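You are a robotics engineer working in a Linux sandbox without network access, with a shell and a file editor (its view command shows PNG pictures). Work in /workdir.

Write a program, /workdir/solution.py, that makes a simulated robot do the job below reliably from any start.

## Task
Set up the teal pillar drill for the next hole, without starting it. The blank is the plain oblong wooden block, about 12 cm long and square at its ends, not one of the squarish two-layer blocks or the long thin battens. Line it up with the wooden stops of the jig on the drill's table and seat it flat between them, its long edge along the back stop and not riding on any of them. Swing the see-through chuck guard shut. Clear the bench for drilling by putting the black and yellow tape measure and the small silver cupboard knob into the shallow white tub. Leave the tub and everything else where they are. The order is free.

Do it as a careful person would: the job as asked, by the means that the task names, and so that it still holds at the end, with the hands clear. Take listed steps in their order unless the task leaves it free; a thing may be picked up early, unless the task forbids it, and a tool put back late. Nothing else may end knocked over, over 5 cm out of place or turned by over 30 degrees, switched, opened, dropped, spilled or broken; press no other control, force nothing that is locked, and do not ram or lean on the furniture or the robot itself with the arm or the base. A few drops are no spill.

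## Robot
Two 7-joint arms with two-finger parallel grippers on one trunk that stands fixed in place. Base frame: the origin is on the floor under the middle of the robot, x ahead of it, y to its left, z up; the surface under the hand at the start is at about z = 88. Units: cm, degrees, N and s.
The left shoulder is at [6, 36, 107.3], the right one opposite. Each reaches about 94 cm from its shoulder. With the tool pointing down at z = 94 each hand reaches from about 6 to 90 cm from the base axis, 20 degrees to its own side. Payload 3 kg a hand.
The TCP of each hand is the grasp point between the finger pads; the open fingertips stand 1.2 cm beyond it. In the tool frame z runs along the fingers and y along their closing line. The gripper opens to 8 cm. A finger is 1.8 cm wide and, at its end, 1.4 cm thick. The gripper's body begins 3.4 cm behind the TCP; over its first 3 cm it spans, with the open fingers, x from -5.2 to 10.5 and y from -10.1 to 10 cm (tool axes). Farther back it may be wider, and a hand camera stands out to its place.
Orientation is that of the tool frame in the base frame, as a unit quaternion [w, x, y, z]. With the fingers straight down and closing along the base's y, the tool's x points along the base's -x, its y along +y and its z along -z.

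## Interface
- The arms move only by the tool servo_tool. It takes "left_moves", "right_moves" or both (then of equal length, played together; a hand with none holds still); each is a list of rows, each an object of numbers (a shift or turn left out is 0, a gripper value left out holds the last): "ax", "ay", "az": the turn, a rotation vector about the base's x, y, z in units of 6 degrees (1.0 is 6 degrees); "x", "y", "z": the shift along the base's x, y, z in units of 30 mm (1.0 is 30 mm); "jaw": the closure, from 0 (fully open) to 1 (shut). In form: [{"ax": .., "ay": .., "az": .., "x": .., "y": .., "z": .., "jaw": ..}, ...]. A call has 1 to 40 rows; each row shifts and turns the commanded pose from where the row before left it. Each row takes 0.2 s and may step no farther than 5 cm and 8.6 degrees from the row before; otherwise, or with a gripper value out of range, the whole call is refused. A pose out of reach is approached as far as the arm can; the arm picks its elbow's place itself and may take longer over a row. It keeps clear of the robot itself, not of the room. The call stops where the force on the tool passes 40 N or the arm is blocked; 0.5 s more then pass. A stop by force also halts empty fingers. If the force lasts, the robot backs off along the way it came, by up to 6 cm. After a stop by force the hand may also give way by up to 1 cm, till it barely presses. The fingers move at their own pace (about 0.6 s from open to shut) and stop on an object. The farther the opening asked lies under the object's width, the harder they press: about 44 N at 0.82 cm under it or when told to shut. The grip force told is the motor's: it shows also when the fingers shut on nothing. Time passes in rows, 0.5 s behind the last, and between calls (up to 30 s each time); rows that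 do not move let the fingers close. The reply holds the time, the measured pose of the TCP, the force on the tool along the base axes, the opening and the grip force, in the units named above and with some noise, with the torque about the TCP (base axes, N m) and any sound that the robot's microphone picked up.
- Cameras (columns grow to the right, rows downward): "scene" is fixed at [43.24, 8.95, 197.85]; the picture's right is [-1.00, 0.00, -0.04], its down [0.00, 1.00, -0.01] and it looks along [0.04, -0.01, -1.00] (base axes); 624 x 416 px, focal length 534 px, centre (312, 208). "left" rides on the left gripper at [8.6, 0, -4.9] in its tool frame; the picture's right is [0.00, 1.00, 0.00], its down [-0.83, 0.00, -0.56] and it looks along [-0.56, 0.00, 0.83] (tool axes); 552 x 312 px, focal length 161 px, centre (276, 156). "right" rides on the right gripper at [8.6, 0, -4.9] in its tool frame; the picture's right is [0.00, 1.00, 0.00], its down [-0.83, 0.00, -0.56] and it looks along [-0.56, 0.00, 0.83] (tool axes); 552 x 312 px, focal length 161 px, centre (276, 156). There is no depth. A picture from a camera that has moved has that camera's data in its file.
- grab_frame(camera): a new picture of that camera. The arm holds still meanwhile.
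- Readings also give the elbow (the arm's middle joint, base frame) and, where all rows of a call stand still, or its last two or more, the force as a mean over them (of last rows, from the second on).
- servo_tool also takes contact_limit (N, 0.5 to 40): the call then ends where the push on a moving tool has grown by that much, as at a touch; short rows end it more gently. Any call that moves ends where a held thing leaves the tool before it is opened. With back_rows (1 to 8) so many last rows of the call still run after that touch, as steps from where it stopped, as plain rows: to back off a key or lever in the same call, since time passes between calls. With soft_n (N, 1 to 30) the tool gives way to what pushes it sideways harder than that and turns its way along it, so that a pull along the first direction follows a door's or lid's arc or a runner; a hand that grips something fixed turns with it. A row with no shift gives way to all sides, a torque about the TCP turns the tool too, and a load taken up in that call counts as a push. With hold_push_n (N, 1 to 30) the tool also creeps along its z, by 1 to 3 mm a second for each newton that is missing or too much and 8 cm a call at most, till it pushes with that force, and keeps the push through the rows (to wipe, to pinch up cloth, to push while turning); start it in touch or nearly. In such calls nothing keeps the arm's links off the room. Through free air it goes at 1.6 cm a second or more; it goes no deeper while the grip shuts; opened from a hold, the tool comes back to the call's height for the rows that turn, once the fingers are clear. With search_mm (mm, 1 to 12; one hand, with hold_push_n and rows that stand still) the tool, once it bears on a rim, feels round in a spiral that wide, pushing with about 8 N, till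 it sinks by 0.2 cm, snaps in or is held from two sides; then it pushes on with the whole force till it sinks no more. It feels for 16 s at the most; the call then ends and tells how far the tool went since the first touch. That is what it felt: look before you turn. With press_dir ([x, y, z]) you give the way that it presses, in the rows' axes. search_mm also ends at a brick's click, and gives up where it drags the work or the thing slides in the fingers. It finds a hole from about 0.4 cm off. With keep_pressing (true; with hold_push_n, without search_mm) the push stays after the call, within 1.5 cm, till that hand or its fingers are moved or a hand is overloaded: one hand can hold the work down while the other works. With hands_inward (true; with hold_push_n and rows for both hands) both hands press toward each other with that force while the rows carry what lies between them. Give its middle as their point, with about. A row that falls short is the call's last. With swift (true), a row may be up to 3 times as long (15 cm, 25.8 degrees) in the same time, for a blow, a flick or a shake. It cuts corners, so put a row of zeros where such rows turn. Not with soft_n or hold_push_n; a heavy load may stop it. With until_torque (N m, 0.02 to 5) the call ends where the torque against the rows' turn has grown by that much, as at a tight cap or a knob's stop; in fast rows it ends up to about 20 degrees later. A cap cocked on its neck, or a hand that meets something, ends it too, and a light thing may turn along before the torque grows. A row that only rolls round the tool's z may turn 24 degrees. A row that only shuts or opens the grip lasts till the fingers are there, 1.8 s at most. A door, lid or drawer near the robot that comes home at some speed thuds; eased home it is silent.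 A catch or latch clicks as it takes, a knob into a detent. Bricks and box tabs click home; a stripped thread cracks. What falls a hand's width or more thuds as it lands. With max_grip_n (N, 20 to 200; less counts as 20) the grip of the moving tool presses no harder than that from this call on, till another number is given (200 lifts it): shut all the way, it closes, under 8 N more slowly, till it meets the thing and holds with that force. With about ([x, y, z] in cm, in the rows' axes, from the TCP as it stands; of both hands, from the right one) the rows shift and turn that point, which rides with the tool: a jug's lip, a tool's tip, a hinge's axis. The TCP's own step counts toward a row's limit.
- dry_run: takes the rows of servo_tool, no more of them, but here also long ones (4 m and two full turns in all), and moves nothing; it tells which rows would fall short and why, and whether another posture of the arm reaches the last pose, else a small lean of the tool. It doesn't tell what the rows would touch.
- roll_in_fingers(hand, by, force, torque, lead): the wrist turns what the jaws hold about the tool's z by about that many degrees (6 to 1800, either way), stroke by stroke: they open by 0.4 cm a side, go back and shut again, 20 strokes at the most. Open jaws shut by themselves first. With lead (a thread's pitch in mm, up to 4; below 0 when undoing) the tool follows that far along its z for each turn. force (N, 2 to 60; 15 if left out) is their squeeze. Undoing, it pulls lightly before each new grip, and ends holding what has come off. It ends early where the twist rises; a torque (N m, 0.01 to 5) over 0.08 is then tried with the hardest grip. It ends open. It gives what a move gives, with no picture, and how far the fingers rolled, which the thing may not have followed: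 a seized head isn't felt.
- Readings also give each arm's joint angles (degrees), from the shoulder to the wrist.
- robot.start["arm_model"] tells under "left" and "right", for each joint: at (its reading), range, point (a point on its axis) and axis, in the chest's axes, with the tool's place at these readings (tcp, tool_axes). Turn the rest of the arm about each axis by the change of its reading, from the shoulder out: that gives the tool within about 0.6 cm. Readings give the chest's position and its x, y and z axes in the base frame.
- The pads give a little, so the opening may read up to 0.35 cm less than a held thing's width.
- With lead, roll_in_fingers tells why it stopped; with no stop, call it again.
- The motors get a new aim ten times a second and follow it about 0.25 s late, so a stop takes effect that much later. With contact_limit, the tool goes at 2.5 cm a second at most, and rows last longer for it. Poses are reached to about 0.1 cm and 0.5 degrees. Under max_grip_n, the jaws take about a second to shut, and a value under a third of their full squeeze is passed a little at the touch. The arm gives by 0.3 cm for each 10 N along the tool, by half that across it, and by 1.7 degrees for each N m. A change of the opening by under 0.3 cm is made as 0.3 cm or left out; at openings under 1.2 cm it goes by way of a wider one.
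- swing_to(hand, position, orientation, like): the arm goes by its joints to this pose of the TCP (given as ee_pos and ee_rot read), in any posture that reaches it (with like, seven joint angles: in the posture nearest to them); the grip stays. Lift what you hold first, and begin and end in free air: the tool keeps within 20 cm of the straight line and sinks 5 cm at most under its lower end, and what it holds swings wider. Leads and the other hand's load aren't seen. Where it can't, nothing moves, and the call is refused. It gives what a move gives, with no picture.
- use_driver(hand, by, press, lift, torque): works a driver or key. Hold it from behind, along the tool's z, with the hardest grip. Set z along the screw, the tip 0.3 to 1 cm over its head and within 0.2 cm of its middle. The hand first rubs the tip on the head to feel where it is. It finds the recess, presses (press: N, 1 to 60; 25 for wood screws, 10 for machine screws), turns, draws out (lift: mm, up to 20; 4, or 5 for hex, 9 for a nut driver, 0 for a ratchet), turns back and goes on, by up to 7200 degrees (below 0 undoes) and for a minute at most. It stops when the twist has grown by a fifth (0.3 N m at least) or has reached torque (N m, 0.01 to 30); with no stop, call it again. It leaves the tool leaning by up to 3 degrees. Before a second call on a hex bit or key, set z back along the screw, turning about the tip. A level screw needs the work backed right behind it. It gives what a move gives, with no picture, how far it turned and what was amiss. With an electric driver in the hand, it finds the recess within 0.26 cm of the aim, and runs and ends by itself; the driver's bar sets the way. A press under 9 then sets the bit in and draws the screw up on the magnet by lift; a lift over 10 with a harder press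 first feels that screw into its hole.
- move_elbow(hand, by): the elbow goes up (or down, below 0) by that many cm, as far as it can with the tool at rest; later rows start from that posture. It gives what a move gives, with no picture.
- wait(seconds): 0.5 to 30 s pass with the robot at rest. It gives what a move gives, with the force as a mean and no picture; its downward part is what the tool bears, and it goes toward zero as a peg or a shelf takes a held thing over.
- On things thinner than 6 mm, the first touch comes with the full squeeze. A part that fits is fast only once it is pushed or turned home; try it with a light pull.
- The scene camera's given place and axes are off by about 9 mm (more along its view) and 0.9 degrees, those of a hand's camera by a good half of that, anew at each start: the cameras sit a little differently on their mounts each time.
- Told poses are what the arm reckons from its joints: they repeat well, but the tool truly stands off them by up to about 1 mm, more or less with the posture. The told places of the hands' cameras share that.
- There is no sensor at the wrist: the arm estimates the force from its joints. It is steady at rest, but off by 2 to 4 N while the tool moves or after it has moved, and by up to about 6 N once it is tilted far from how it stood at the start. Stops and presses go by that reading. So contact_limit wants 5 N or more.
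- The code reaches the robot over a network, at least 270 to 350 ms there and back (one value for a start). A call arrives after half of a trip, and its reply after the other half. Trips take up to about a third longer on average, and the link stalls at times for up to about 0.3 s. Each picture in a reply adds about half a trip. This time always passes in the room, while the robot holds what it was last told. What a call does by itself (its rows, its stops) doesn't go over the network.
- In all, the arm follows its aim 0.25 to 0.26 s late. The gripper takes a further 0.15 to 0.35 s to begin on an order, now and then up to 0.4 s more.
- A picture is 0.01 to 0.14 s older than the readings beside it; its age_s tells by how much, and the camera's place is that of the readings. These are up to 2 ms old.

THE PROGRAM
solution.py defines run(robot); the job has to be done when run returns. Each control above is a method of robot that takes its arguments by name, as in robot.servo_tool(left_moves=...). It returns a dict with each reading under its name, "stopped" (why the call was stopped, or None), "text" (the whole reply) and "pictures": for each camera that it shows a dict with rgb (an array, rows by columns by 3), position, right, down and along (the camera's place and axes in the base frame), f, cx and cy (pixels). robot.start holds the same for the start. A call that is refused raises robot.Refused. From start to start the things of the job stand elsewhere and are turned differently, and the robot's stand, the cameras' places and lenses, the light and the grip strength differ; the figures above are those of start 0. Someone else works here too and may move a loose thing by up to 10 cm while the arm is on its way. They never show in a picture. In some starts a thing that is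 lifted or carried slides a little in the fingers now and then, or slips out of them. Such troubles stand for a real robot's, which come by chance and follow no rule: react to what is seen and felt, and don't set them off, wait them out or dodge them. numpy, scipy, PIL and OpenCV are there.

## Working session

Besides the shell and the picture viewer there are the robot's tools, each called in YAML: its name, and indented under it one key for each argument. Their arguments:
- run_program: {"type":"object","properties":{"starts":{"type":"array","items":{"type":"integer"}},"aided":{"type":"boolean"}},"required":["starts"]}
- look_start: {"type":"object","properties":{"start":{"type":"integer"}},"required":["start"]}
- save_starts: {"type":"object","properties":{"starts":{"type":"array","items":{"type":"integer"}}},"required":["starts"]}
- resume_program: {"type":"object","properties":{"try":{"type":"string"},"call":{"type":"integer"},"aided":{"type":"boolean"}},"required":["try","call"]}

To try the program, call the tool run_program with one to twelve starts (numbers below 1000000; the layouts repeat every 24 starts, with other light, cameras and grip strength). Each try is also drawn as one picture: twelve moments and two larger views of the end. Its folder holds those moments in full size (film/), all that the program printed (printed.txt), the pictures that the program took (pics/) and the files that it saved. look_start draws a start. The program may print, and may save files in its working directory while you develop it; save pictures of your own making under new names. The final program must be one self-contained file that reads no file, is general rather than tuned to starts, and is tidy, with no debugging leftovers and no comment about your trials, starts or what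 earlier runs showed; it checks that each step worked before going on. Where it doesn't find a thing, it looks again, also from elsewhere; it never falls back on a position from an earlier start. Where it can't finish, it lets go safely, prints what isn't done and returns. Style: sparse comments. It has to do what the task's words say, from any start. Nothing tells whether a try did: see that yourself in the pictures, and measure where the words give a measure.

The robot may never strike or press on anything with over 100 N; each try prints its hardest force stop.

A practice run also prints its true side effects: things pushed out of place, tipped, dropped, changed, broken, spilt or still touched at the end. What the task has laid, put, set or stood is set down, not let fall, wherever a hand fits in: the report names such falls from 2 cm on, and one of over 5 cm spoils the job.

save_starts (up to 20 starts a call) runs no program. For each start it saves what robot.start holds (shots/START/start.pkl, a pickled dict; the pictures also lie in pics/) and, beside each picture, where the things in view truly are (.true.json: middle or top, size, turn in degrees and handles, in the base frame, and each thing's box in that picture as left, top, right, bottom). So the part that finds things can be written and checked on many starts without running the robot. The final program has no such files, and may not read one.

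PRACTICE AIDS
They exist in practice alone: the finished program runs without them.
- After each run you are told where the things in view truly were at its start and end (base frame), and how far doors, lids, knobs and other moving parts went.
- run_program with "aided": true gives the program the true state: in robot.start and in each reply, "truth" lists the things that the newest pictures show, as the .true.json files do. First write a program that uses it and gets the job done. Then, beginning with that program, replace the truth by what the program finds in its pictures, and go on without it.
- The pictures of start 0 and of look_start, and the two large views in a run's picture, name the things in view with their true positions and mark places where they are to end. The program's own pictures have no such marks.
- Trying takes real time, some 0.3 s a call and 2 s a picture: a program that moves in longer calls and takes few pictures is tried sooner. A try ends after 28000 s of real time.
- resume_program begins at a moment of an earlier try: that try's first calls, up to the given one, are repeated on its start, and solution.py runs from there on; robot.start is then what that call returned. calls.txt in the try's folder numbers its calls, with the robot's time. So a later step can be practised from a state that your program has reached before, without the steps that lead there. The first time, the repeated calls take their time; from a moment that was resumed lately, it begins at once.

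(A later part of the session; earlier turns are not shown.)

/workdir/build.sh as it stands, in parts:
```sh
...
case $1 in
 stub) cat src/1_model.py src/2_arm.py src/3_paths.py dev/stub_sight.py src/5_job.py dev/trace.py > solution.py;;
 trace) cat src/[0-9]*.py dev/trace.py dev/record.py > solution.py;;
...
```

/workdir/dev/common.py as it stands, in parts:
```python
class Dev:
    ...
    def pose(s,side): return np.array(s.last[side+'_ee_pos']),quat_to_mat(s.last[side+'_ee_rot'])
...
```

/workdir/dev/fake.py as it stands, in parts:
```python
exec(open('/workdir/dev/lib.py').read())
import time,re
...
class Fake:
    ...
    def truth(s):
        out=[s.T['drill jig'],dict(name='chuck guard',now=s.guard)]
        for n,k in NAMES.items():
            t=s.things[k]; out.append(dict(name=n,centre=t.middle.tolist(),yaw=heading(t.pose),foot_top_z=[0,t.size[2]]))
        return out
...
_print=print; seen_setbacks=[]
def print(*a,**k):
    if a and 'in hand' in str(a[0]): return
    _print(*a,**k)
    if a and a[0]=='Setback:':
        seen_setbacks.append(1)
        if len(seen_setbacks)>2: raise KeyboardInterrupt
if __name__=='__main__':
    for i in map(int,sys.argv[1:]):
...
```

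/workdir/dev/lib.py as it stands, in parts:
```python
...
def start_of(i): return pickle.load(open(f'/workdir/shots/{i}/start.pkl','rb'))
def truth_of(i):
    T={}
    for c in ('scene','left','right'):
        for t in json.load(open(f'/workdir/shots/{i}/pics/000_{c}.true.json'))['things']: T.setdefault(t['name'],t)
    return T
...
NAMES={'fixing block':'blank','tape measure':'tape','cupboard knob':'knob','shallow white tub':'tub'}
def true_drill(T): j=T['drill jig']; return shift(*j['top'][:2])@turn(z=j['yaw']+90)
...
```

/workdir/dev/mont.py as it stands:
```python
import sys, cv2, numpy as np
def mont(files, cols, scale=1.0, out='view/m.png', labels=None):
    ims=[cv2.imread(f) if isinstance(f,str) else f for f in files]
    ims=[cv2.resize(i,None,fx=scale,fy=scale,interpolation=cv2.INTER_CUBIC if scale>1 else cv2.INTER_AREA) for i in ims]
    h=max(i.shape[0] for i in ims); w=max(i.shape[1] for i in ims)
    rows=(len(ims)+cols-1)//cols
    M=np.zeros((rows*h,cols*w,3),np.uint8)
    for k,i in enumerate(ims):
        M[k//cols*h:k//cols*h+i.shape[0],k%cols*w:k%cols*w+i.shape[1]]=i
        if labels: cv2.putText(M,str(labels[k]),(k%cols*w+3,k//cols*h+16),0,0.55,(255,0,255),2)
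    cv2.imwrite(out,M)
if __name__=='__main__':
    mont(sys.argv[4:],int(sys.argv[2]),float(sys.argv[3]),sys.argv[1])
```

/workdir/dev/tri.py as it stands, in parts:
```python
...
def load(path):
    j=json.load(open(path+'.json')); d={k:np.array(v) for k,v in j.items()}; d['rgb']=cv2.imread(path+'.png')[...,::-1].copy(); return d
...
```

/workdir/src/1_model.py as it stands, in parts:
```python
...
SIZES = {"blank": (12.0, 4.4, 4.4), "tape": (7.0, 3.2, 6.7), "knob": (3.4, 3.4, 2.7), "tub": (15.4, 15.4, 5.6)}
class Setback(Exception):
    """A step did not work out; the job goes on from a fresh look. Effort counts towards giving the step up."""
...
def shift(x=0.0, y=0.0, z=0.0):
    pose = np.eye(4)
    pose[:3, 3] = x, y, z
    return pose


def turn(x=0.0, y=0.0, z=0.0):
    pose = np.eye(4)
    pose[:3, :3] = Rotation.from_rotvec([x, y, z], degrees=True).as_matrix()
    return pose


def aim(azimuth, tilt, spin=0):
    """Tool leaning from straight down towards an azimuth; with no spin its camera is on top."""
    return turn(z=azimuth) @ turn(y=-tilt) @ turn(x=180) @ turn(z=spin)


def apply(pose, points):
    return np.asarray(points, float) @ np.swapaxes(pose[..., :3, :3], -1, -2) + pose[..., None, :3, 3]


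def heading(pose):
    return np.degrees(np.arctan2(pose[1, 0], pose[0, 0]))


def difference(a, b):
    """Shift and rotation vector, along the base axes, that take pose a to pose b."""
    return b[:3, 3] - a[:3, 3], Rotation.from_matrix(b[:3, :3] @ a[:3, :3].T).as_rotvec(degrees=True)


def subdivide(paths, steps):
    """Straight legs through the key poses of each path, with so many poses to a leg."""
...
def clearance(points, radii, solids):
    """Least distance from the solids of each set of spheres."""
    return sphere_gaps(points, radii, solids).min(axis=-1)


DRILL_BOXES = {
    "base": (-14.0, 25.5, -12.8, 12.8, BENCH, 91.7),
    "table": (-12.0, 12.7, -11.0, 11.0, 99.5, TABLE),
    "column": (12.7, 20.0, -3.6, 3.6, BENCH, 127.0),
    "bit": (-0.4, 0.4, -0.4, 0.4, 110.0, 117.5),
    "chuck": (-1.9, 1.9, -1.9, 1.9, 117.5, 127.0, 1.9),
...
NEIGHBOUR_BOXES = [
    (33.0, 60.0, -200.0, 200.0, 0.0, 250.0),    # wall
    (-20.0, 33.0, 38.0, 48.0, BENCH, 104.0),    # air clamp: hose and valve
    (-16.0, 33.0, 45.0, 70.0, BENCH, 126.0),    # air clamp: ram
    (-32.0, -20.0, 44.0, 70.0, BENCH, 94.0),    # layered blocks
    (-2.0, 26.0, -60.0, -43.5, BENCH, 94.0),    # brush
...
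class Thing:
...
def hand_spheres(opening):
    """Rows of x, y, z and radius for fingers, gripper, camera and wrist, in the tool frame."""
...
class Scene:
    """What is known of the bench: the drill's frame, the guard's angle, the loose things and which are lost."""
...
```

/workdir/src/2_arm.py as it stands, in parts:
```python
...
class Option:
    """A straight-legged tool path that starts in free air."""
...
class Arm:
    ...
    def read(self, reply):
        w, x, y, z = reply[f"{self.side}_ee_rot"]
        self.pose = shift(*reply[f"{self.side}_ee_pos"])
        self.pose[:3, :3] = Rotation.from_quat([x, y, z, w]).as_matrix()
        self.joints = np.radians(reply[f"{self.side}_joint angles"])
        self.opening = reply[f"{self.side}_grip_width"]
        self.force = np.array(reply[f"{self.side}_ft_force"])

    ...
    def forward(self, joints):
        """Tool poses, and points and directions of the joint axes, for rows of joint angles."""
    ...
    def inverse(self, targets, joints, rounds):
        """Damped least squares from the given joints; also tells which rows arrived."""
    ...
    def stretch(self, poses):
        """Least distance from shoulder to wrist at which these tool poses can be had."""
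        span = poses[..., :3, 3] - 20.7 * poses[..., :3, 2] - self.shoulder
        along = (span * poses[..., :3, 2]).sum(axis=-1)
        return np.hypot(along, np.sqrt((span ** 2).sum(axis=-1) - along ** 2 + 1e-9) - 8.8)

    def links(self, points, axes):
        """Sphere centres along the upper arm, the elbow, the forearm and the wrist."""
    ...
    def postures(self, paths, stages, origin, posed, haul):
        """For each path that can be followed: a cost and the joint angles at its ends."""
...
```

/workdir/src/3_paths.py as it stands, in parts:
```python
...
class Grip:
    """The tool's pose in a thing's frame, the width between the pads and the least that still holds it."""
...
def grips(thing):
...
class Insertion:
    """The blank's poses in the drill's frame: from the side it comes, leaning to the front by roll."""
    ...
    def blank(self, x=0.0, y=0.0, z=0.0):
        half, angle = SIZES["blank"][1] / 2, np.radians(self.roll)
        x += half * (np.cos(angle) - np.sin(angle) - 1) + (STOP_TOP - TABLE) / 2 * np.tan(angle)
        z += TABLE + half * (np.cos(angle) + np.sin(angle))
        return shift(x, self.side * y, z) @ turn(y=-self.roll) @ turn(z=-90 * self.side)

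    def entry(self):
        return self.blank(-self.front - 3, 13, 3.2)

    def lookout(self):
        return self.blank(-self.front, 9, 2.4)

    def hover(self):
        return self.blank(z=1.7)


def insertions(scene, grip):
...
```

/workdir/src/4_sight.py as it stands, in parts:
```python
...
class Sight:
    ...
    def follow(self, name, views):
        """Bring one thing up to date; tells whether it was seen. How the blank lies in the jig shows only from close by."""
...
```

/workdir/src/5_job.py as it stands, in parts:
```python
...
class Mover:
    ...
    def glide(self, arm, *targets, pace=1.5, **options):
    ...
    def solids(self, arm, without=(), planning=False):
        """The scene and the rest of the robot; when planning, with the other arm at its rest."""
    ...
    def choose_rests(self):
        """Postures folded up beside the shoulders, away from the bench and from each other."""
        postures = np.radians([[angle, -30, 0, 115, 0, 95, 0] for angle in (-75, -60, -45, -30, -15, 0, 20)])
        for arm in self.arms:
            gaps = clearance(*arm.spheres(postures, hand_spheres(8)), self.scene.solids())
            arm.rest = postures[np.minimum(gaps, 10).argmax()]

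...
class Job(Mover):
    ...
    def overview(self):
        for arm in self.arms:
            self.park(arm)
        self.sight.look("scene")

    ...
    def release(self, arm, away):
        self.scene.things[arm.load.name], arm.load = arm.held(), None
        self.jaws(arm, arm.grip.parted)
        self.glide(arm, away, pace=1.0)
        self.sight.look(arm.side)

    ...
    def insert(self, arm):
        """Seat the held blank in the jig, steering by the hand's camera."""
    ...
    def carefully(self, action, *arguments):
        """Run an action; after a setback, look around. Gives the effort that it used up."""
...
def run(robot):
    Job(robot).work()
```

```bash
cd /workdir && cat > dev/ed.py <<'E'
def sub(path, old, new):
    path={'M':'src/1_model.py','A':'src/2_arm.py','P':'src/3_paths.py','S':'src/4_sight.py','J':'src/5_job.py'}.get(path,path)
    s=open('/workdir/'+path).read(); assert s.count(old)==1,(path,old,s.count(old)); open('/workdir/'+path,'w').write(s.replace(old,new))
E
python - <<'E'
import sys; sys.path.insert(0,'dev')
from ed import sub
sub('J','''    def survey(self):
        """Find the drill, and measure it with each hand's camera."""
        pictures = self.robot.start["pictures"]
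        while not self.sight.find_drill(pictures):
            pictures = {}
            if any([self.glide(arm, shift(-5, -6 * arm.mirror, 2) @ arm.pose @ turn(y=-10), contact_limit=10) for arm in self.arms]) \\
                    or abs(self.arms[0].pose[2, 2]) < 0.8:
                raise Setback("the drill was not found")
        views = self.sight.views
        self.choose_rests()
        self.overview()
''','''    def find_drill(self):
        """Look for the drill, drawing the hands back and tipping their cameras up between looks."""
        pictures = self.robot.start["pictures"]
        for _ in range(4):
            if self.sight.find_drill(pictures):
                return True
            pictures = {}
            for arm in self.arms:
                self.glide(arm, shift(-5, -6 * arm.mirror, 2) @ arm.pose @ turn(y=-10), contact_limit=10)
        return False

    def survey(self):
        """Measure the drill with each hand's camera."""
        views = self.sight.views
        self.overview()
''')
sub('J','''            if self.scene.drill is not None:
                self.sight.look(*[arm.side for arm in self.arms if not arm.parked], "scene")
''','''            self.sight.look(*[arm.side for arm in self.arms if not arm.parked], "scene")
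''')
sub('J','''        for _ in range(3):
            if not self.surveyed:
                self.carefully(self.survey)
        if self.scene.drill is None:
            return print("Not done: the whole job, as the drill was not found")
''','''        if not self.find_drill():
            return print("Not done: the whole job, as the drill was not found")
        self.choose_rests()
        for _ in range(3):
            if not self.surveyed:
                self.carefully(self.survey)
''')
sub('S','''        """Bring one thing up to date; tells whether it was seen. How the blank lies in the jig shows only from close by."""''',
'''        """Bring one thing up to date, or mark it as lost. How the blank lies in the jig shows only from close by."""''')
sub('S','''                return False
        best = near if''','''                return
        best = near if''')
sub('S','''                self.scene.lost.discard(name)
                return True
        elif not near or near.weight < 0.45:
            return False
        self.scene.lost.add(name)
        return False
''','''                self.scene.lost.discard(name)
            else:
                self.scene.lost.add(name)
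        elif near and near.weight >= 0.45:
            self.scene.lost.add(name)
''')
sub('S','''        return {name for name in self.convincing if name not in held and self.follow(name, views)}
''','''        for name in self.convincing:
            if name not in held:
                self.follow(name, views)
''')
E
cat > dev/stub_sight.py <<'E'
TRUE_NAMES={'fixing block':'blank','tape measure':'tape','cupboard knob':'knob','shallow white tub':'tub'}
class Sight:
    def __init__(self, robot, scene, arms):
        self.robot, self.scene, self.arms, self.views, self.convincing = robot, scene, arms, [0], dict.fromkeys(SIZES, 1)
    def learn(self, truth):
        T={t['name']:t for t in truth}
        j=T['drill jig']; self.scene.drill=shift(*j['top'][:2])@turn(z=j['yaw']+90)
        self.scene.guard=T['chuck guard']['now']
        held=[a.load.name for a in self.arms if a.load]
        for n,k in TRUE_NAMES.items():
            t=T[n]; pose=t['pose'].copy(); size=SIZES[k]
            if k in('knob','tub'): pose=shift(*t['centre'])
            if k in held: self.held=pose; continue
            self.scene.things[k]=Thing(k,pose,size); self.scene.lost.discard(k)
    def find_drill(self, pictures): self.look(); return True
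    def recalibrate(self, views): pass
    def look(self,*cameras): self.learn(self.robot.truth())
    def blank_in_hand(self,arm):
        self.look(); return inv(self.held)@arm.pose
E
sed -i "s/out.append(dict(name=n,centre=t.middle.tolist(),/out.append(dict(name=n,pose=t.pose,centre=t.middle.tolist(),/" dev/fake.py
export OMP_NUM_THREADS=1; (timeout 550 python dev/fake.py 4 6 15 > /tmp/a.txt 2>&1 &  timeout 550 python dev/fake.py 16 21 18 > /tmp/b.txt 2>&1; wait); cat /tmp/a.txt /tmp/b.txt
```

```text
== start 4
   survey  1.1s
   plan blank right cost 5.5 grip [-4.6  0.   1. ] tilt 56 relay None 8.4s
       right Insertion(side=-1, roll=8, front=6) 12.3
      carry blank right n 8 len 43 hmax 18 umin -21 risky 0 tilt 8 1s
Setback: the blank has shifted too far in the fingers
      carry blank right n 6 len 39 hmax 18 umin -18 risky 0 tilt 8 1s
      release blank [ -0.  -22.   89.8]
   plan blank right cost 4.6 grip [-4.3  0.   1. ] tilt 59 relay None 7.4s
       right Insertion(side=-1, roll=8, front=6) 12.0
      carry blank right n 5 len 33 hmax 18 umin -16 risky 0 tilt 8 1s
Setback: the blank has shifted too far in the fingers
      carry blank right n 7 len 35 hmax 18 umin -16 risky 0 tilt 8 1s
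      release blank [  0.  -22.   89.8]
   plan blank right cost 4.6 grip [-4.3  0.   1. ] tilt 59 relay None 7.2s
       right Insertion(side=-1, roll=8, front=6) 12.0
      carry blank right n 5 len 42 hmax 18 umin -22 risky 0 tilt 8 1s
Setback: the blank has shifted too far in the fingers
GAVE UP
  calls 96 30s
== start 6
   survey  1.0s
   plan blank right cost 3.7 grip [-3.   0.   0.6] tilt 30 relay (array([-24., -26.]), 100) 5.4s
      carry blank right n 5 len 42 hmax 8 umin -26 risky 0 tilt 21 1s
      release blank [-24.  -26.   89.8]
   plan blank left cost 6.6 grip [-4.3  0.   1. ] tilt 59 relay None 6.6s
       left Insertion(side=1, roll=4, front=6) 12.1
      carry blank left n 13 len 87 hmax 18 umin -33 risky 45 tilt 27 5s
Setback: the blank has shifted too far in the fingers
      carry blank left n 7 len 41 hmax 18 umin -24 risky 0 tilt 4 1s
      release blank [-14.   22.   89.8]
   plan blank left cost 8.6 grip [-4.3  0.   1. ] tilt 59 relay None 6.0s
       left Insertion(side=1, roll=4, front=6) 12.9
      carry blank left n 6 len 41 hmax 18 umin -24 risky 0 tilt 6 1s
Setback: the blank has shifted too far in the fingers
      carry blank left n 7 len 40 hmax 18 umin -25 risky 0 tilt 5 1s
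      release blank [-14.   22.   89.8]
   plan knob right cost 4.3 grip [0.  0.  0.1] tilt 0 relay None 4.7s
      carry knob right n 7 len 52 hmax 10 umin -28 risky 0 tilt 4 1s
      release knob [-11.6 -41.6  90.5]
   plan tape right cost 2.6 grip [0.5 0.  1.3] tilt -20 relay None 5.8s
      carry tape right n 3 len 41 hmax 10 umin -20 risky 0 tilt 3 0s
      release tape [-16.5 -42.   91.3]
   plan blank left cost 8.7 grip [-4.3  0.   1. ] tilt 59 relay None 5.4s
       left Insertion(side=1, roll=4, front=6) 13.0
      carry blank left n 9 len 41 hmax 18 umin -22 risky 0 tilt 7 2s
Setback: the blank has shifted too far in the fingers
GAVE UP
  calls 178 54s
== start 15
   survey  1.0s
   plan blank right cost 3.8 grip [0.  0.  0.6] tilt 20 relay (array([  0., -26.]), 20) 4.3s
      carry blank right n 1 len 2 hmax 4 umin 0 risky 0 tilt 2 0s
      release blank [  0.  -26.   89.8]
   plan blank left cost 15.0 grip [-4.  0.  1.] tilt 62 relay None 7.7s
       left Insertion(side=1, roll=0, front=6) 10.5
      carry blank left n 14 len 120 hmax 18 umin -26 risky 0 tilt 48 8s
      release blank [  0.3   0.  104.1]
   plan knob right cost 1.8 grip [0.  0.  0.1] tilt 0 relay None 4.7s
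      carry knob right n 4 len 47 hmax 10 umin -29 risky 0 tilt 10 0s
      release knob [-20.3 -49.5  90.5]
   plan tape right cost 1.3 grip [0.  0.  1.4] tilt 0 relay None 6.8s
      carry tape right n 2 len 40 hmax 10 umin -23 risky 0 tilt 3 0s
      release tape [-14.8 -48.9  91.3]
   swing_guard 0.38646106711783834 0.6s
The drill is set up.
  calls 132 41s
== start 16
   survey  1.0s
   plan blank left cost 19.1 grip [-4.8  0.   1. ] tilt 62 relay None 2.5s
       left Insertion(side=1, roll=0, front=6) 11.1
      carry blank left n 12 len 77 hmax 18 umin -33 risky 40 tilt 72 5s
      release blank [  0.3  -0.  104.1]
   plan knob right cost 2.4 grip [0.  0.  0.1] tilt 0 relay None 5.8s
      carry knob right n 6 len 55 hmax 11 umin -30 risky 0 tilt 16 1s
      release knob [-18.9 -39.9  90.5]
   plan tape right cost 2.1 grip [0.5 0.  1.3] tilt -20 relay None 7.4s
      carry tape right n 3 len 37 hmax 10 umin -25 risky 0 tilt 3 0s
      release tape [-23.4 -37.8  91.3]
   swing_guard 0.3864610671186386 0.6s
The drill is set up.
  calls 107 28s
== start 21
   survey  1.0s
   plan blank left cost 11.8 grip [-4.3  0.   1. ] tilt 59 relay None 6.0s
       left Insertion(side=1, roll=4, front=6) 13.9
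      carry blank left n 7 len 100 hmax 19 umin -39 risky 76 tilt 51 5s
      release blank [  0.2   0.  104.2]
   plan knob right cost 3.1 grip [0.  0.  0.2] tilt 15 relay None 3.8s
      carry knob right n 4 len 42 hmax 9 umin -29 risky 0 tilt 11 1s
      release knob [ -7.6 -35.2  90.8]
   plan tape right cost 2.1 grip [0.5 0.  1.3] tilt -20 relay None 5.5s
      carry tape right n 3 len 43 hmax 9 umin -21 risky 0 tilt 4 0s
      release tape [ -3.  -37.1  91.3]
   swing_guard 0.3864610671179627 1.0s
The drill is set up.
  calls 102 26s
== start 18
   survey  1.0s
   plan blank NONE 0.5s
Setback: no way was found to move the blank
   plan blank NONE 0.5s
Setback: no way was found to move the blank
   plan knob left cost 3.3 grip [0.  0.  0.3] tilt -30 relay (array([-20., -26.]), 0) 7.7s
      carry knob left n 6 len 34 hmax 5 umin -29 risky 0 tilt 11 0s
      release knob [-20.  -26.   88.9]
   plan knob right cost 1.4 grip [0.  0.  0.1] tilt 0 relay None 4.3s
      carry knob right n 3 len 20 hmax 10 umin -20 risky 0 tilt 2 0s
      release knob [-18.5 -43.7  90.5]
   plan tape right cost 11.2 grip [0.8 0.  1.1] tilt -35 relay None 4.9s
      carry tape right n 2 len 45 hmax 10 umin -25 risky 0 tilt 2 1s
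      release tape [-13.9 -46.8  91.3]
   plan blank NONE 0.5s
Setback: no way was found to move the blank
GAVE UP
  calls 78 24s
```

```bash
cd /workdir && cat > /tmp/d.py <<'E'
import sys; sys.argv=['x']
exec(open('/workdir/dev/fake.py').read().split("if __name__")[0])
_f=Arm.feasible
def feas(self,options,stages,hand,**k):
    r=list(islice(_f(self,options,stages,hand,**k),30))
    if k.get('margin')==0.05 and not r:
        p=subdivide([o.keys for o in options],4)[0]
        _print('stretch',self.stretch(p).round(2)); _print('gap',clearance(apply(p,hand[:,:3]),hand[:,3],stages[1:]).round(2)); _print(self.grip.pose.round(3))
        q=self.joints[None]
        for P in p:
            q,ok=self.inverse(P[None],q,6); _print(np.degrees(q[0]).round(),ok,clearance(self.links(*self.forward(q)[1:]),self.LINK_RADII,stages).round(1))
        raise KeyboardInterrupt
    return iter(r)
def feas2(self,options,stages,hand,**k):
    return feas(self,options,stages,hand,**k) if k.get('margin')==0.05 else _f(self,options,stages,hand,**k)
Arm.feasible=feas2
for i in (4,6):
    try: run(Fake(i))
    except KeyboardInterrupt: pass
E
OMP_NUM_THREADS=1 python /tmp/d.py
```

```text
   survey  1.0s
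   plan blank right cost 5.5 grip [-4.6  0.   1. ] tilt 56 relay None 7.6s
       right Insertion(side=-1, roll=8, front=6) 12.3
      carry blank right n 8 len 43 hmax 18 umin -21 risky 0 tilt 8 1s
stretch [58.62 73.93 87.5  92.34 86.28 88.88 91.48 94.1  96.71 96.65 96.6  96.54
 96.49]
gap [ 7.77  5.48 -0.31 -4.95 -4.89 -3.   -0.72  0.13  1.01  1.01  1.01  0.97
  0.55]
[[-0.559  0.    -0.829  4.6  ]
 [-0.     1.     0.     0.   ]
 [ 0.829  0.    -0.559  1.   ]
 [ 0.     0.     0.     1.   ]]
[-113.  -46.  110.   92.  101.   86.   64.] [ True] [15.4]
[-154.  -70.  126.   28.   99.  116.   67.] [False] [13.3]
[-150.  -71.  119.   28.   88.  129.   39.] [False] [9.4]
[-133.  -73.  102.   28.   57.  128.  -17.] [False] [2.7]
[-122.  -79.   94.   28.   29.  106.  -67.] [False] [-3.3]
[-121.  -78.  101.   28.   22.  102.  -66.] [False] [-3.8]
[-121.  -78.  106.   28.   18.   99.  -65.] [False] [-4.5]
[-120.  -77.  110.   28.   14.   95.  -64.] [False] [-5.1]
[-120.  -76.  113.   28.   11.   92.  -63.] [False] [-5.6]
[-121.  -76.  116.   28.    9.   91.  -63.] [False] [-5.6]
[-121.  -76.  118.   28.    7.   91.  -62.] [False] [-5.6]
[-121.  -76.  120.   28.    6.   91.  -62.] [False] [-5.6]
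[-121.  -76.  121.   28.    5.   91.  -61.] [False] [-5.6]
   survey  0.9s
   plan blank right cost 3.7 grip [-3.   0.   0.6] tilt 30 relay (array([-24., -26.]), 100) 5.0s
      carry blank right n 5 len 42 hmax 8 umin -26 risky 0 tilt 21 1s
      release blank [-24.  -26.   89.8]
   plan blank left cost 6.6 grip [-4.3  0.   1. ] tilt 59 relay None 6.2s
       left Insertion(side=1, roll=4, front=6) 12.1
      carry blank left n 13 len 87 hmax 18 umin -33 risky 45 tilt 27 5s
stretch [63.89 52.05 50.68 57.51 73.39 75.71 78.05 80.42 82.8  82.74 82.69 82.63
 82.58]
gap [ 1.7   2.31 -2.65 -2.33 -1.61 -0.19 -0.17 -0.41  1.01  1.01  1.01  1.02
  0.66]
[[-0.515  0.    -0.857  4.3  ]
 [ 0.     1.     0.    -0.   ]
 [ 0.857 -0.    -0.515  1.   ]
 [ 0.     0.     0.     1.   ]]
[-53.  53.  65.  81.  13.  68.  82.] [ True] [4.8]
[-60.  42.  74. 113.  33.   8.  94.] [ True] [3.5]
[-22.  34.  50. 106.  58. -28. 113.] [False] [-3.2]
[ 21.  43.  12.  74.  98. -28. 114.] [False] [1.]
[ 37.  54. -13.  52. 127. -28. 114.] [False] [4.4]
[ 44.  59. -29.  47. 141. -28. 114.] [False] [5.5]
[ 46.  62. -37.  44. 149. -28. 114.] [False] [6.2]
[ 47.  64. -40.  42. 153. -28. 114.] [False] [6.9]
[ 48.  66. -42.  40. 156. -28. 114.] [False] [7.5]
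[ 48.  66. -43.  40. 157. -28. 114.] [False] [7.4]
[ 48.  67. -44.  40. 158. -28. 113.] [False] [7.3]
[ 48.  67. -45.  40. 159. -28. 113.] [False] [7.3]
[ 48.  67. -45.  40. 159. -28. 113.] [False] [7.3]
```

```bash
cd /workdir && python - <<'E'
s=open('dev/stub_sight.py').read()
s=s.replace("self.look(); return inv(self.held)@arm.pose","self.look(); return min((inv(self.held@turn(z=a))@arm.pose for a in (0,180)),key=lambda g:norm(g-arm.grip.pose))")
open('dev/stub_sight.py','w').write(s)
E
cat > /tmp/lay.py <<'E'
exec(open('/workdir/dev/lib.py').read())
np.set_printoptions(suppress=True,linewidth=200)
for i in range(24):
    st=start_of(i); T=truth_of(i); D=true_drill(T); I=inv(D)
    arms={k:Arm(k,st) for k in('left','right')}
    s=' '.join(f"{k[0]}{apply(I,[a.shoulder])[0].round()}" for k,a in arms.items())
    print(i,s,'hd',round(heading(D)),' '.join(f"{k}{apply(I,[T[n]['centre']])[0][:2].round()}{round(T[n]['yaw']-heading(D))%180 if k in('blank','tape') else ''}" for n,k in NAMES.items() if n in T))
E
OMP_NUM_THREADS=1 python /tmp/lay.py; ls shots | wc -l; ls shots | tr '\n' ' '
```

```text
0 l[-70.  21. 107.] r[-70. -51. 107.] hd 0 blank[-20. -17.]45 tape[-22.  -3.]110 knob[-26.  11.] tub[-16. -37.]
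1 l[-75.  26. 107.] r[-75. -46. 107.] hd 0 blank[ -4. -26.]100 tape[-24. -10.]23 knob[-26.   6.] tub[-22. -38.]
2 l[-61.   1. 107.] r[-112.  -50.  107.] hd 45 blank[-14. -23.]150 tape[-20.  -6.]157 knob[-24.   1.] tub[ -9. -37.]
3 l[-102.  -20.  107.] r[-51. -71. 107.] hd -45 blank[-27. -20.]34 tape[-25. -10.]48 knob[-31.   1.] tub[  6. -33.]
4 l[-75.  21. 107.] r[-75. -51. 107.] hd 0 blank[ -1. -23.]66 tape[-22.  -2.]67 knob[-28.   8.] tub[-18. -39.]
5 l[-75.  21. 107.] r[-75. -51. 107.] hd 0 blank[ -1. -28.]14 tape[-23.  -9.]140 knob[-30.  -6.] tub[-20. -50.]
6 l[-80.  21. 107.] r[-80. -51. 107.] hd 0 blank[ -5. -24.]83 tape[-20.  -3.]23 knob[-28.   5.] tub[-15. -42.]
7 l[-70.  21. 107.] r[-70. -51. 107.] hd 0 blank[ -9. -24.]27 tape[-19.  -5.]160 knob[-23.   4.] tub[-16. -42.]
8 l[-70.  21. 107.] r[-70. -51. 107.] hd 0 blank[  1. -23.]121 tape[-24.   1.]89 knob[-30.   7.] tub[-22. -34.]
9 l[-112.   20.  107.] r[-61. -31. 107.] hd -45 blank[ -7. -23.]127 tape[-22. -12.]173 knob[-28.  -2.] tub[ -8. -40.]
10 l[-70.  21. 107.] r[-70. -51. 107.] hd 0 blank[ -9. -19.]23 tape[-23. -14.]136 knob[-25.  -3.] tub[  1. -38.]
11 l[-97. -25. 107.] r[-46. -76. 107.] hd -45 blank[  1. -21.]46 tape[-19. -12.]85 knob[-30. -10.] tub[  3. -37.]
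12 l[-80.  21. 107.] r[-80. -51. 107.] hd 0 blank[-30. -28.]81 tape[-23.  -5.]22 knob[-29.   3.] tub[-16. -35.]
13 l[-75.  21. 107.] r[-75. -51. 107.] hd 0 blank[-12. -28.]90 tape[-24. -17.]7 knob[-29. -12.] tub[-21. -54.]
14 l[-56.   6. 107.] r[-107.  -45.  107.] hd 45 blank[ -6. -21.]77 tape[-24.  -8.]151 knob[-29.   6.] tub[-19. -38.]
15 l[-75.  16. 107.] r[-75. -56. 107.] hd 0 blank[  1. -25.]154 tape[-23. -14.]72 knob[-29.  -6.] tub[-17. -50.]
16 l[-75.  16. 107.] r[-75. -56. 107.] hd 0 blank[-20. -10.]10 tape[-25.  -3.]173 knob[-30.   5.] tub[-22. -39.]
17 l[-80.  21. 107.] r[-80. -51. 107.] hd 0 blank[ -2. -30.]83 tape[-21.  -2.]0 knob[-23.   3.] tub[-20. -44.]
18 l[-85.  16. 107.] r[-85. -56. 107.] hd 0 blank[ -0. -20.]171 tape[-22.  -7.]106 knob[-24.   3.] tub[-16. -46.]
19 l[-75.  16. 107.] r[-75. -56. 107.] hd 0 blank[-10. -28.]131 tape[-22. -10.]170 knob[-24.   4.] tub[-17. -46.]
20 l[-70.  31. 107.] r[-70. -41. 107.] hd 0 blank[-25. -25.]21 tape[-25. -10.]85 knob[-29.   2.] tub[ -6. -36.]
21 l[-80.  21. 107.] r[-80. -51. 107.] hd 0 blank[-20. -22.]21 tape[-21.  -6.]0 knob[-28.  -3.] tub[ -5. -36.]
22 l[-102.  -20.  107.] r[-51. -71. 107.] hd -45 blank[ -2. -21.]29 tape[-23.  -1.]112 knob[-31.   6.] tub[-14. -39.]
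23 l[-80.  21. 107.] r[-80. -51. 107.] hd 0 blank[-29. -29.]67 tape[-17. -16.]151 knob[-23.  -2.] tub[  1. -35.]
24
0 1 10 11 12 13 14 15 16 17 18 19 2 20 21 22 23 3 4 5 6 7 8 9 
```

```bash
cd /workdir && cat > /tmp/s18.py <<'E'
exec(open('/workdir/dev/lib.py').read())
np.set_printoptions(suppress=True,linewidth=200)
st=start_of(18); T=truth_of(18); D=true_drill(T)
sc=Scene(); sc.drill=D; arm=Arm('left',st)
hand=hand_spheres(5.7)
for guard in (90,100,45,0):
  sc.guard=guard; solids=sc.solids()
  for roll in (0,12,16,20,24,30,40):
    rows=[]
    for side,back,up,tilt,spin in product((1,-1),(3,4,4.5,5,5.4),(0.6,1.0,1.4),range(0,80,5),(0,180)):
        g=shift(-back,0,up)@aim(0,tilt,spin); way=Insertion(side,roll,6)
        tool=D@np.array([way.blank(),way.hover()])@g
        gap=clearance(apply(tool,hand[:,:3]),hand[:,3],solids).min()
        if gap>0.25: rows.append((arm.stretch(tool).max().round(1),side,back,up,tilt,spin,round(float(gap),2)))
    print(guard,roll,[tuple(map(float,r)) for r in sorted(rows)[:2]])
E
OMP_NUM_THREADS=1 python /tmp/s18.py
```

```text
90 0 [(76.8, 1.0, 3.0, 1.0, 65.0, 0.0, 0.48), (76.8, 1.0, 3.0, 1.4, 70.0, 0.0, 0.32)]
90 12 [(73.8, 1.0, 4.0, 1.0, 45.0, 180.0, 0.39), (73.8, 1.0, 4.0, 1.4, 45.0, 180.0, 0.38)]
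90 16 [(72.4, 1.0, 5.0, 1.0, 35.0, 180.0, 0.27), (72.4, 1.0, 5.4, 1.0, 35.0, 180.0, 0.27)]
90 20 [(71.0, 1.0, 5.0, 1.4, 35.0, 0.0, 0.25), (71.0, 1.0, 5.0, 1.4, 35.0, 180.0, 0.25)]
90 24 [(69.7, 1.0, 5.4, 1.4, 35.0, 180.0, 0.45), (69.9, 1.0, 4.5, 1.4, 40.0, 180.0, 0.3)]
90 30 [(70.7, -1.0, 5.4, 1.4, 10.0, 0.0, 0.38), (70.7, -1.0, 5.4, 1.4, 10.0, 180.0, 0.38)]
90 40 [(66.3, -1.0, 4.5, 1.4, 0.0, 180.0, 0.34), (66.4, -1.0, 5.0, 1.4, 0.0, 180.0, 0.34)]
100 0 [(76.8, 1.0, 3.0, 1.0, 65.0, 0.0, 0.48), (76.8, 1.0, 3.0, 1.4, 70.0, 0.0, 0.32)]
100 12 [(73.8, 1.0, 4.0, 1.0, 45.0, 180.0, 0.39), (73.8, 1.0, 4.5, 1.4, 45.0, 180.0, 0.65)]
100 16 [(72.4, 1.0, 5.4, 1.0, 35.0, 180.0, 0.27), (72.5, 1.0, 4.5, 1.0, 40.0, 180.0, 0.27)]
100 20 [(71.0, 1.0, 5.4, 1.4, 35.0, 0.0, 0.44), (71.0, 1.0, 5.4, 1.4, 35.0, 180.0, 0.44)]
100 24 [(69.7, 1.0, 5.4, 1.4, 35.0, 180.0, 0.46), (69.9, 1.0, 4.5, 1.4, 40.0, 180.0, 0.4)]
100 30 [(70.7, -1.0, 5.4, 1.4, 10.0, 0.0, 0.38), (70.7, -1.0, 5.4, 1.4, 10.0, 180.0, 0.38)]
100 40 [(66.3, -1.0, 4.5, 1.4, 0.0, 180.0, 0.34), (66.4, -1.0, 5.0, 1.4, 0.0, 180.0, 0.34)]
45 0 [(76.8, 1.0, 3.0, 1.0, 65.0, 0.0, 0.48), (76.8, 1.0, 3.0, 1.4, 70.0, 0.0, 0.32)]
45 12 [(73.8, 1.0, 4.5, 1.4, 45.0, 180.0, 0.44), (73.8, 1.0, 5.0, 1.0, 40.0, 180.0, 0.38)]
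45 16 [(72.4, 1.0, 5.4, 1.0, 35.0, 180.0, 0.27), (72.4, 1.0, 5.4, 1.4, 35.0, 180.0, 0.37)]
45 20 [(71.2, 1.0, 5.0, 1.4, 40.0, 0.0, 0.4), (71.2, 1.0, 5.0, 1.4, 40.0, 180.0, 0.4)]
45 24 [(69.9, 1.0, 5.0, 1.4, 40.0, 180.0, 0.32), (70.0, 1.0, 5.4, 1.4, 40.0, 180.0, 0.39)]
45 30 [(73.4, -1.0, 5.0, 1.4, 30.0, 0.0, 0.34), (73.4, -1.0, 5.0, 1.4, 30.0, 180.0, 0.34)]
45 40 []
0 0 [(76.8, 1.0, 3.0, 1.0, 65.0, 0.0, 0.48), (76.8, 1.0, 3.0, 1.4, 70.0, 0.0, 0.32)]
0 12 [(73.8, 1.0, 5.4, 1.0, 40.0, 180.0, 0.38), (73.8, 1.0, 5.4, 1.4, 40.0, 180.0, 0.28)]
0 16 [(72.5, 1.0, 5.0, 1.0, 40.0, 180.0, 0.27), (72.5, 1.0, 5.4, 1.0, 40.0, 0.0, 0.27)]
0 20 [(71.2, 1.0, 5.4, 1.4, 40.0, 180.0, 0.44), (71.4, 1.0, 5.0, 1.4, 45.0, 180.0, 0.58)]
0 24 [(70.9, 1.0, 3.0, 1.4, 55.0, 180.0, 0.26), (71.0, 1.0, 4.0, 1.4, 55.0, 180.0, 0.26)]
0 30 []
0 40 []
```

```bash
cd /workdir && python - <<'E'
import sys; sys.path.insert(0,'dev')
from ed import sub
sub('P','''    by_the_end = [Grip(cost, shift(-back, 0, 1.0) @ aim(0, tilt), width, 3.9, True)
                  for cost, back, tilt in ((0, 4.3, 59), (0.3, 4.6, 56), (0.5, 4.0, 62), (1.0, 4.8, 62), (1.5, 4.9, 52))]
''','''    by_the_end = [Grip(cost, shift(-back, 0, up) @ aim(0, tilt), width, 3.9, True) for cost, back, up, tilt in (
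        (0, 4.3, 1.0, 59), (0.3, 4.6, 1.0, 56), (0.5, 4.0, 1.0, 62), (1.0, 4.8, 1.0, 62), (1.5, 4.9, 1.0, 52),
        (3.0, 4.8, 1.3, 45), (4.0, 5.0, 1.3, 39))]
''')
sub('P','product((-1, 1), (0, 4, 8, 12), (6, 3))','product((-1, 1), (0, 4, 8, 12, 16, 20, 22, 24), (6, 3, 1))')
sub('P','roll / 1.5 + (front < 6) + (side > 0)','roll / 1.5 + (6 - front) / 3 + (side > 0)')
E
export OMP_NUM_THREADS=1; timeout 550 python dev/fake.py 18
```

```text
== start 18
   survey  0.9s
   plan blank NONE 0.7s
Setback: no way was found to move the blank
   plan blank NONE 0.7s
Setback: no way was found to move the blank
   plan knob left cost 3.3 grip [0.  0.  0.3] tilt -30 relay (array([-20., -26.]), 0) 7.3s
      carry knob left n 6 len 34 hmax 5 umin -29 risky 0 tilt 11 0s
      release knob [-20.  -26.   88.9]
   plan knob right cost 1.4 grip [0.  0.  0.1] tilt 0 relay None 4.0s
      carry knob right n 3 len 20 hmax 10 umin -20 risky 0 tilt 2 0s
      release knob [-18.5 -43.7  90.5]
   plan tape right cost 11.2 grip [0.8 0.  1.1] tilt -35 relay None 4.7s
      carry tape right n 2 len 45 hmax 10 umin -25 risky 0 tilt 2 1s
      release tape [-13.9 -46.8  91.3]
   plan blank NONE 0.7s
Setback: no way was found to move the blank
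GAVE UP
  calls 78 24s
```

```bash
cd /workdir && cat > /tmp/s18.py <<'E'
exec(open('/workdir/dev/lib.py').read())
np.set_printoptions(suppress=True,linewidth=220)
st=start_of(18); T=truth_of(18); D=true_drill(T)
sc=Scene(); sc.drill=D; arm=Arm('left',st)
hand=hand_spheres(5.7); solids=sc.solids()
names=['bench',*DRILL_BOXES,'s1','s2','s3','s4',*['n']*len(NEIGHBOUR_BOXES),'pane','bar','wing','knob']
th=Thing('blank',None,SIZES['blank'])
for g in grips(th)[5:7]:
  for o in insertions(sc,g):
    w=o.detail
    if w.side==1 and w.roll in(20,24) and w.front in (6,1):
        p=subdivide([o.keys],2)[0]
        gaps=np.array([clearance(apply(p,hand[:,:3]),hand[:,3],[s]) for s in solids])
        print(g.pose[0,3],w,'\n  st',arm.stretch(p).round(1),'\n  gap',gaps.min(0).round(2),[names[k] for k in gaps.argmin(0)])
        print('  post',arm.postures(subdivide([o.keys],4),[solids]*21,arm.joints,False,1))
E
OMP_NUM_THREADS=1 python /tmp/s18.py
```

```text
-4.8 Insertion(side=1, roll=20, front=6) 
  st [64.7 65.6 66.6 68.9 71.4 71.3 71.2 70.9 70.7 67.5 64.7] 
  gap [ 4.4   4.22  2.22 -2.28  0.76  0.76  0.48 -0.2  -2.04  1.84  4.4 ] ['knob', 'pane', 'pane', 'pane', 'pane', 'pane', 's1', 'pane', 'pane', 'pane', 'knob']
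  post {}
-4.8 Insertion(side=1, roll=20, front=1) 
  st [69.5 70.4 71.4 71.3 71.4 71.3 71.2 70.9 70.7 70.  69.5] 
  gap [ 4.88  4.22  2.28 -1.09  0.76  0.76  0.48 -0.2  -2.04  1.84  4.88] ['n', 'pane', 'pane', 'pane', 'pane', 'pane', 's1', 'pane', 'pane', 'pane', 'n']
  post {}
-4.8 Insertion(side=1, roll=24, front=6) 
  st [63.5 64.4 65.4 67.7 70.3 70.1 70.  69.6 69.2 66.2 63.5] 
  gap [ 3.81  3.46  2.22 -2.28 -0.01 -0.01 -0.01 -0.8  -2.54  1.84  3.81] ['knob', 'knob', 'pane', 'pane', 'pane', 'pane', 'pane', 'pane', 'pane', 'pane', 'knob']
  post {}
-4.8 Insertion(side=1, roll=24, front=1) 
  st [68.2 69.2 70.2 70.1 70.3 70.1 70.  69.6 69.2 68.6 68.2] 
  gap [ 4.88  4.22  2.22 -2.06 -0.01 -0.01 -0.01 -0.8  -2.54  1.84  4.88] ['n', 'pane', 'pane', 'pane', 'pane', 'pane', 'pane', 'pane', 'pane', 'pane', 'n']
  post {}
-5.0 Insertion(side=1, roll=20, front=6) 
  st [64.2 65.2 66.2 68.5 71.2 71.  70.9 70.5 70.3 67.1 64.2] 
  gap [ 3.75  3.25  1.25 -1.85  0.72  0.86  0.46 -0.25 -1.11  0.64  3.75] ['knob', 'pane', 'pane', 'pane', 'pane', 'pane', 's1', 'pane', 'pane', 'pane', 'knob']
  post {}
-5.0 Insertion(side=1, roll=20, front=1) 
  st [69.  70.  71.  71.  71.2 71.  70.9 70.5 70.3 69.5 69. ] 
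  gap [ 5.25  3.25  1.34 -0.92  0.72  0.86  0.46 -0.25 -1.11  0.64  5.25] ['pane', 'pane', 'pane', 'pane', 'pane', 'pane', 's1', 'pane', 'pane', 'pane', 'pane']
  post {}
-5.0 Insertion(side=1, roll=24, front=6) 
  st [62.9 63.9 64.9 67.2 69.9 69.8 69.6 69.1 68.7 65.6 62.9] 
  gap [ 3.1   3.1   1.25 -1.85  0.03  0.03  0.03 -1.28 -1.12  0.64  3.1 ] ['knob', 'knob', 'pane', 'pane', 'pane', 'pane', 'pane', 'pane', 'pane', 'pane', 'knob']
  post {}
-5.0 Insertion(side=1, roll=24, front=1) 
  st [67.7 68.7 69.7 69.7 69.9 69.8 69.6 69.1 68.7 68.  67.7] 
  gap [ 5.25  3.25  1.25 -1.73  0.03  0.03  0.03 -1.28 -1.12  0.64  5.25] ['pane', 'pane', 'pane', 'pane', 'pane', 'pane', 'pane', 'pane', 'pane', 'pane', 'pane']
  post {}
```

```bash
cd /workdir && cat > /tmp/s18.py <<'E'
exec(open('/workdir/dev/lib.py').read())
np.set_printoptions(suppress=True,linewidth=220)
st=start_of(18); T=truth_of(18); D=true_drill(T)
sc=Scene(); sc.drill=D; arm=Arm('left',st)
hand=hand_spheres(5.7)
names=['bench',*DRILL_BOXES,'s1','s2','s3','s4',*['n']*len(NEIGHBOUR_BOXES),'pane','bar','wing','knob']
for guard in (90,0):
  sc.guard=guard; solids=sc.solids()
  for roll in (18,20,22,24,26):
    rows=[]
    for back,up,tilt,spin,front in product((3.5,4,4.5,5),(1.0,1.3),range(40,66,3),(0,180),(1,3)):
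        g=shift(-back,0,up)@aim(0,tilt,spin); way=Insertion(1,roll,front)
        keys=D@np.array([way.entry(),way.lookout(),way.blank(z=1.6),way.blank(),way.blank(-.3,5,1.5)])@g
        p=subdivide([keys],4)[0]; s=arm.stretch(p).max()
        if s>71.6: continue
        gaps=np.array([clearance(apply(p,hand[:,:3]),hand[:,3],[x]) for x in solids])
        rows.append((round(float(gaps.min()),2),round(float(s),1),back,up,tilt,spin,front,names[gaps.min(1).argmin()],int(gaps.min(0).argmin())))
    print(guard,roll,sorted(rows)[::-1][:3])
E
OMP_NUM_THREADS=1 python /tmp/s18.py
```

```text
90 18 []
90 20 [(0.49, 71.6, 5, 1.3, 46, 180, 1, 's1', 12), (0.49, 71.5, 5, 1.3, 46, 180, 3, 's1', 12), (0.49, 71.5, 4.5, 1.3, 46, 180, 3, 's1', 12)]
90 22 [(0.48, 71.6, 3.5, 1.3, 55, 180, 3, 's1', 12), (0.48, 71.6, 3.5, 1.3, 55, 180, 1, 's1', 12), (0.47, 71.5, 5, 1.3, 52, 180, 3, 's1', 12)]
90 24 [(0.46, 71.6, 5, 1.3, 58, 180, 3, 's1', 12), (0.46, 71.6, 4.5, 1.3, 58, 180, 1, 's1', 12), (0.46, 71.5, 4.5, 1.3, 58, 180, 3, 's1', 12)]
90 26 [(0.37, 70.8, 5, 1.3, 55, 180, 3, 'table', 12), (0.37, 70.8, 5, 1.3, 55, 180, 1, 'table', 12), (0.37, 70.7, 4.5, 1.3, 55, 180, 3, 'table', 12)]
0 18 []
0 20 [(0.49, 71.6, 5, 1.3, 46, 180, 1, 's1', 12), (0.49, 71.5, 5, 1.3, 46, 180, 3, 's1', 12), (0.47, 71.3, 5, 1.3, 43, 180, 3, 's1', 12)]
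0 22 [(0.48, 71.6, 3.5, 1.3, 55, 180, 3, 's1', 12), (0.48, 71.6, 3.5, 1.3, 55, 180, 1, 's1', 12), (0.47, 71.5, 5, 1.3, 52, 180, 3, 's1', 12)]
0 24 [(0.46, 71.6, 5, 1.3, 58, 180, 3, 's1', 12), (0.42, 71.6, 4.5, 1.3, 58, 180, 1, 'pane', 8), (0.38, 71.5, 4, 1.3, 58, 180, 1, 'pane', 8)]
0 26 [(0.19, 71.2, 5, 1.3, 58, 180, 1, 'table', 12), (0.19, 71.1, 5, 1.3, 58, 180, 3, 'table', 12), (0.09, 71.1, 4.5, 1.3, 58, 180, 1, 'pane', 8)]
```

```bash
cd /workdir && python - <<'E'
import sys; sys.path.insert(0,'dev')
from ed import sub
sub('P','''    by_the_end = [Grip(cost, shift(-back, 0, up) @ aim(0, tilt), width, 3.9, True) for cost, back, up, tilt in (
        (0, 4.3, 1.0, 59), (0.3, 4.6, 1.0, 56), (0.5, 4.0, 1.0, 62), (1.0, 4.8, 1.0, 62), (1.5, 4.9, 1.0, 52),
        (3.0, 4.8, 1.3, 45), (4.0, 5.0, 1.3, 39))]
''','''    by_the_end = [Grip(cost, shift(-back, 0, 1.0) @ aim(0, tilt), width, 3.9, True)
                  for cost, back, tilt in ((0, 4.3, 59), (0.3, 4.6, 56), (0.5, 4.0, 62), (1.0, 4.8, 62), (1.5, 4.9, 52))]
    by_the_end += [Grip(3.0, shift(-4.7, 0, 1.25) @ aim(0, tilt), width, 3.9, True, 2.4) for tilt in (51, 47)]
''')
sub('P','''    inserts: bool = False
''','''    inserts: bool = False
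    parting: float = 1.3
''')
sub('P','return min(8.0, self.width + 1.3)','return min(8.0, self.width + self.parting)')
sub('P','''        return self.blank(z=1.7)
''','''        return self.blank(z=1.7)

    def exit(self):
        return self.blank(y=5.5, z=2.0)
''')
sub('P','''way.hover(), way.blank())]
        options.append(Option(grip.cost + roll / 1.5 + (6 - front) / 3 + (side > 0), keys + [keys[-1] @ shift(z=-6), keys[0]], way))''',
'''way.hover(), way.blank(), way.exit(), way.entry())]
        options.append(Option(grip.cost + roll / 1.5 + (6 - front) / 3 + (side > 0), keys, way))''')
sub('J','''                    self.glide(arm, shift(*self.scene.drill[:3, 0] * 0.3) @ arm.pose, pace=0.1, contact_limit=5)
                    self.release(arm, arm.pose @ shift(z=-6))
''','''                    to_the_stop = self.scene.drill[:3, 0] * (0.3 if way.roll < 10 else -0.4)
                    self.glide(arm, shift(*to_the_stop) @ arm.pose, pace=0.1, contact_limit=5)
                    self.release(arm, tool(way.exit()))
''')
sub('J','''                way_out = [arm.pose @ shift(z=-6)]
''','''                way_out = [shift(*difference(tool(way.blank()), tool(way.exit()))[0]) @ arm.pose]
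''')
E
export OMP_NUM_THREADS=1; timeout 550 python dev/fake.py 18
```

```text
== start 18
   survey  1.0s
   plan blank NONE 0.7s
Setback: no way was found to move the blank
   plan blank NONE 0.7s
Setback: no way was found to move the blank
   plan knob left cost 3.3 grip [0.  0.  0.3] tilt -30 relay (array([-20., -26.]), 0) 7.9s
      carry knob left n 6 len 34 hmax 5 umin -29 risky 0 tilt 11 0s
      release knob [-20.  -26.   88.9]
   plan knob right cost 1.4 grip [0.  0.  0.1] tilt 0 relay None 4.1s
      carry knob right n 3 len 20 hmax 10 umin -20 risky 0 tilt 2 0s
      release knob [-18.5 -43.7  90.5]
   plan tape right cost 11.2 grip [0.8 0.  1.1] tilt -35 relay None 5.1s
      carry tape right n 2 len 45 hmax 10 umin -25 risky 0 tilt 2 1s
      release tape [-13.9 -46.8  91.3]
   plan blank NONE 0.8s
Setback: no way was found to move the blank
GAVE UP
  calls 78 25s
```

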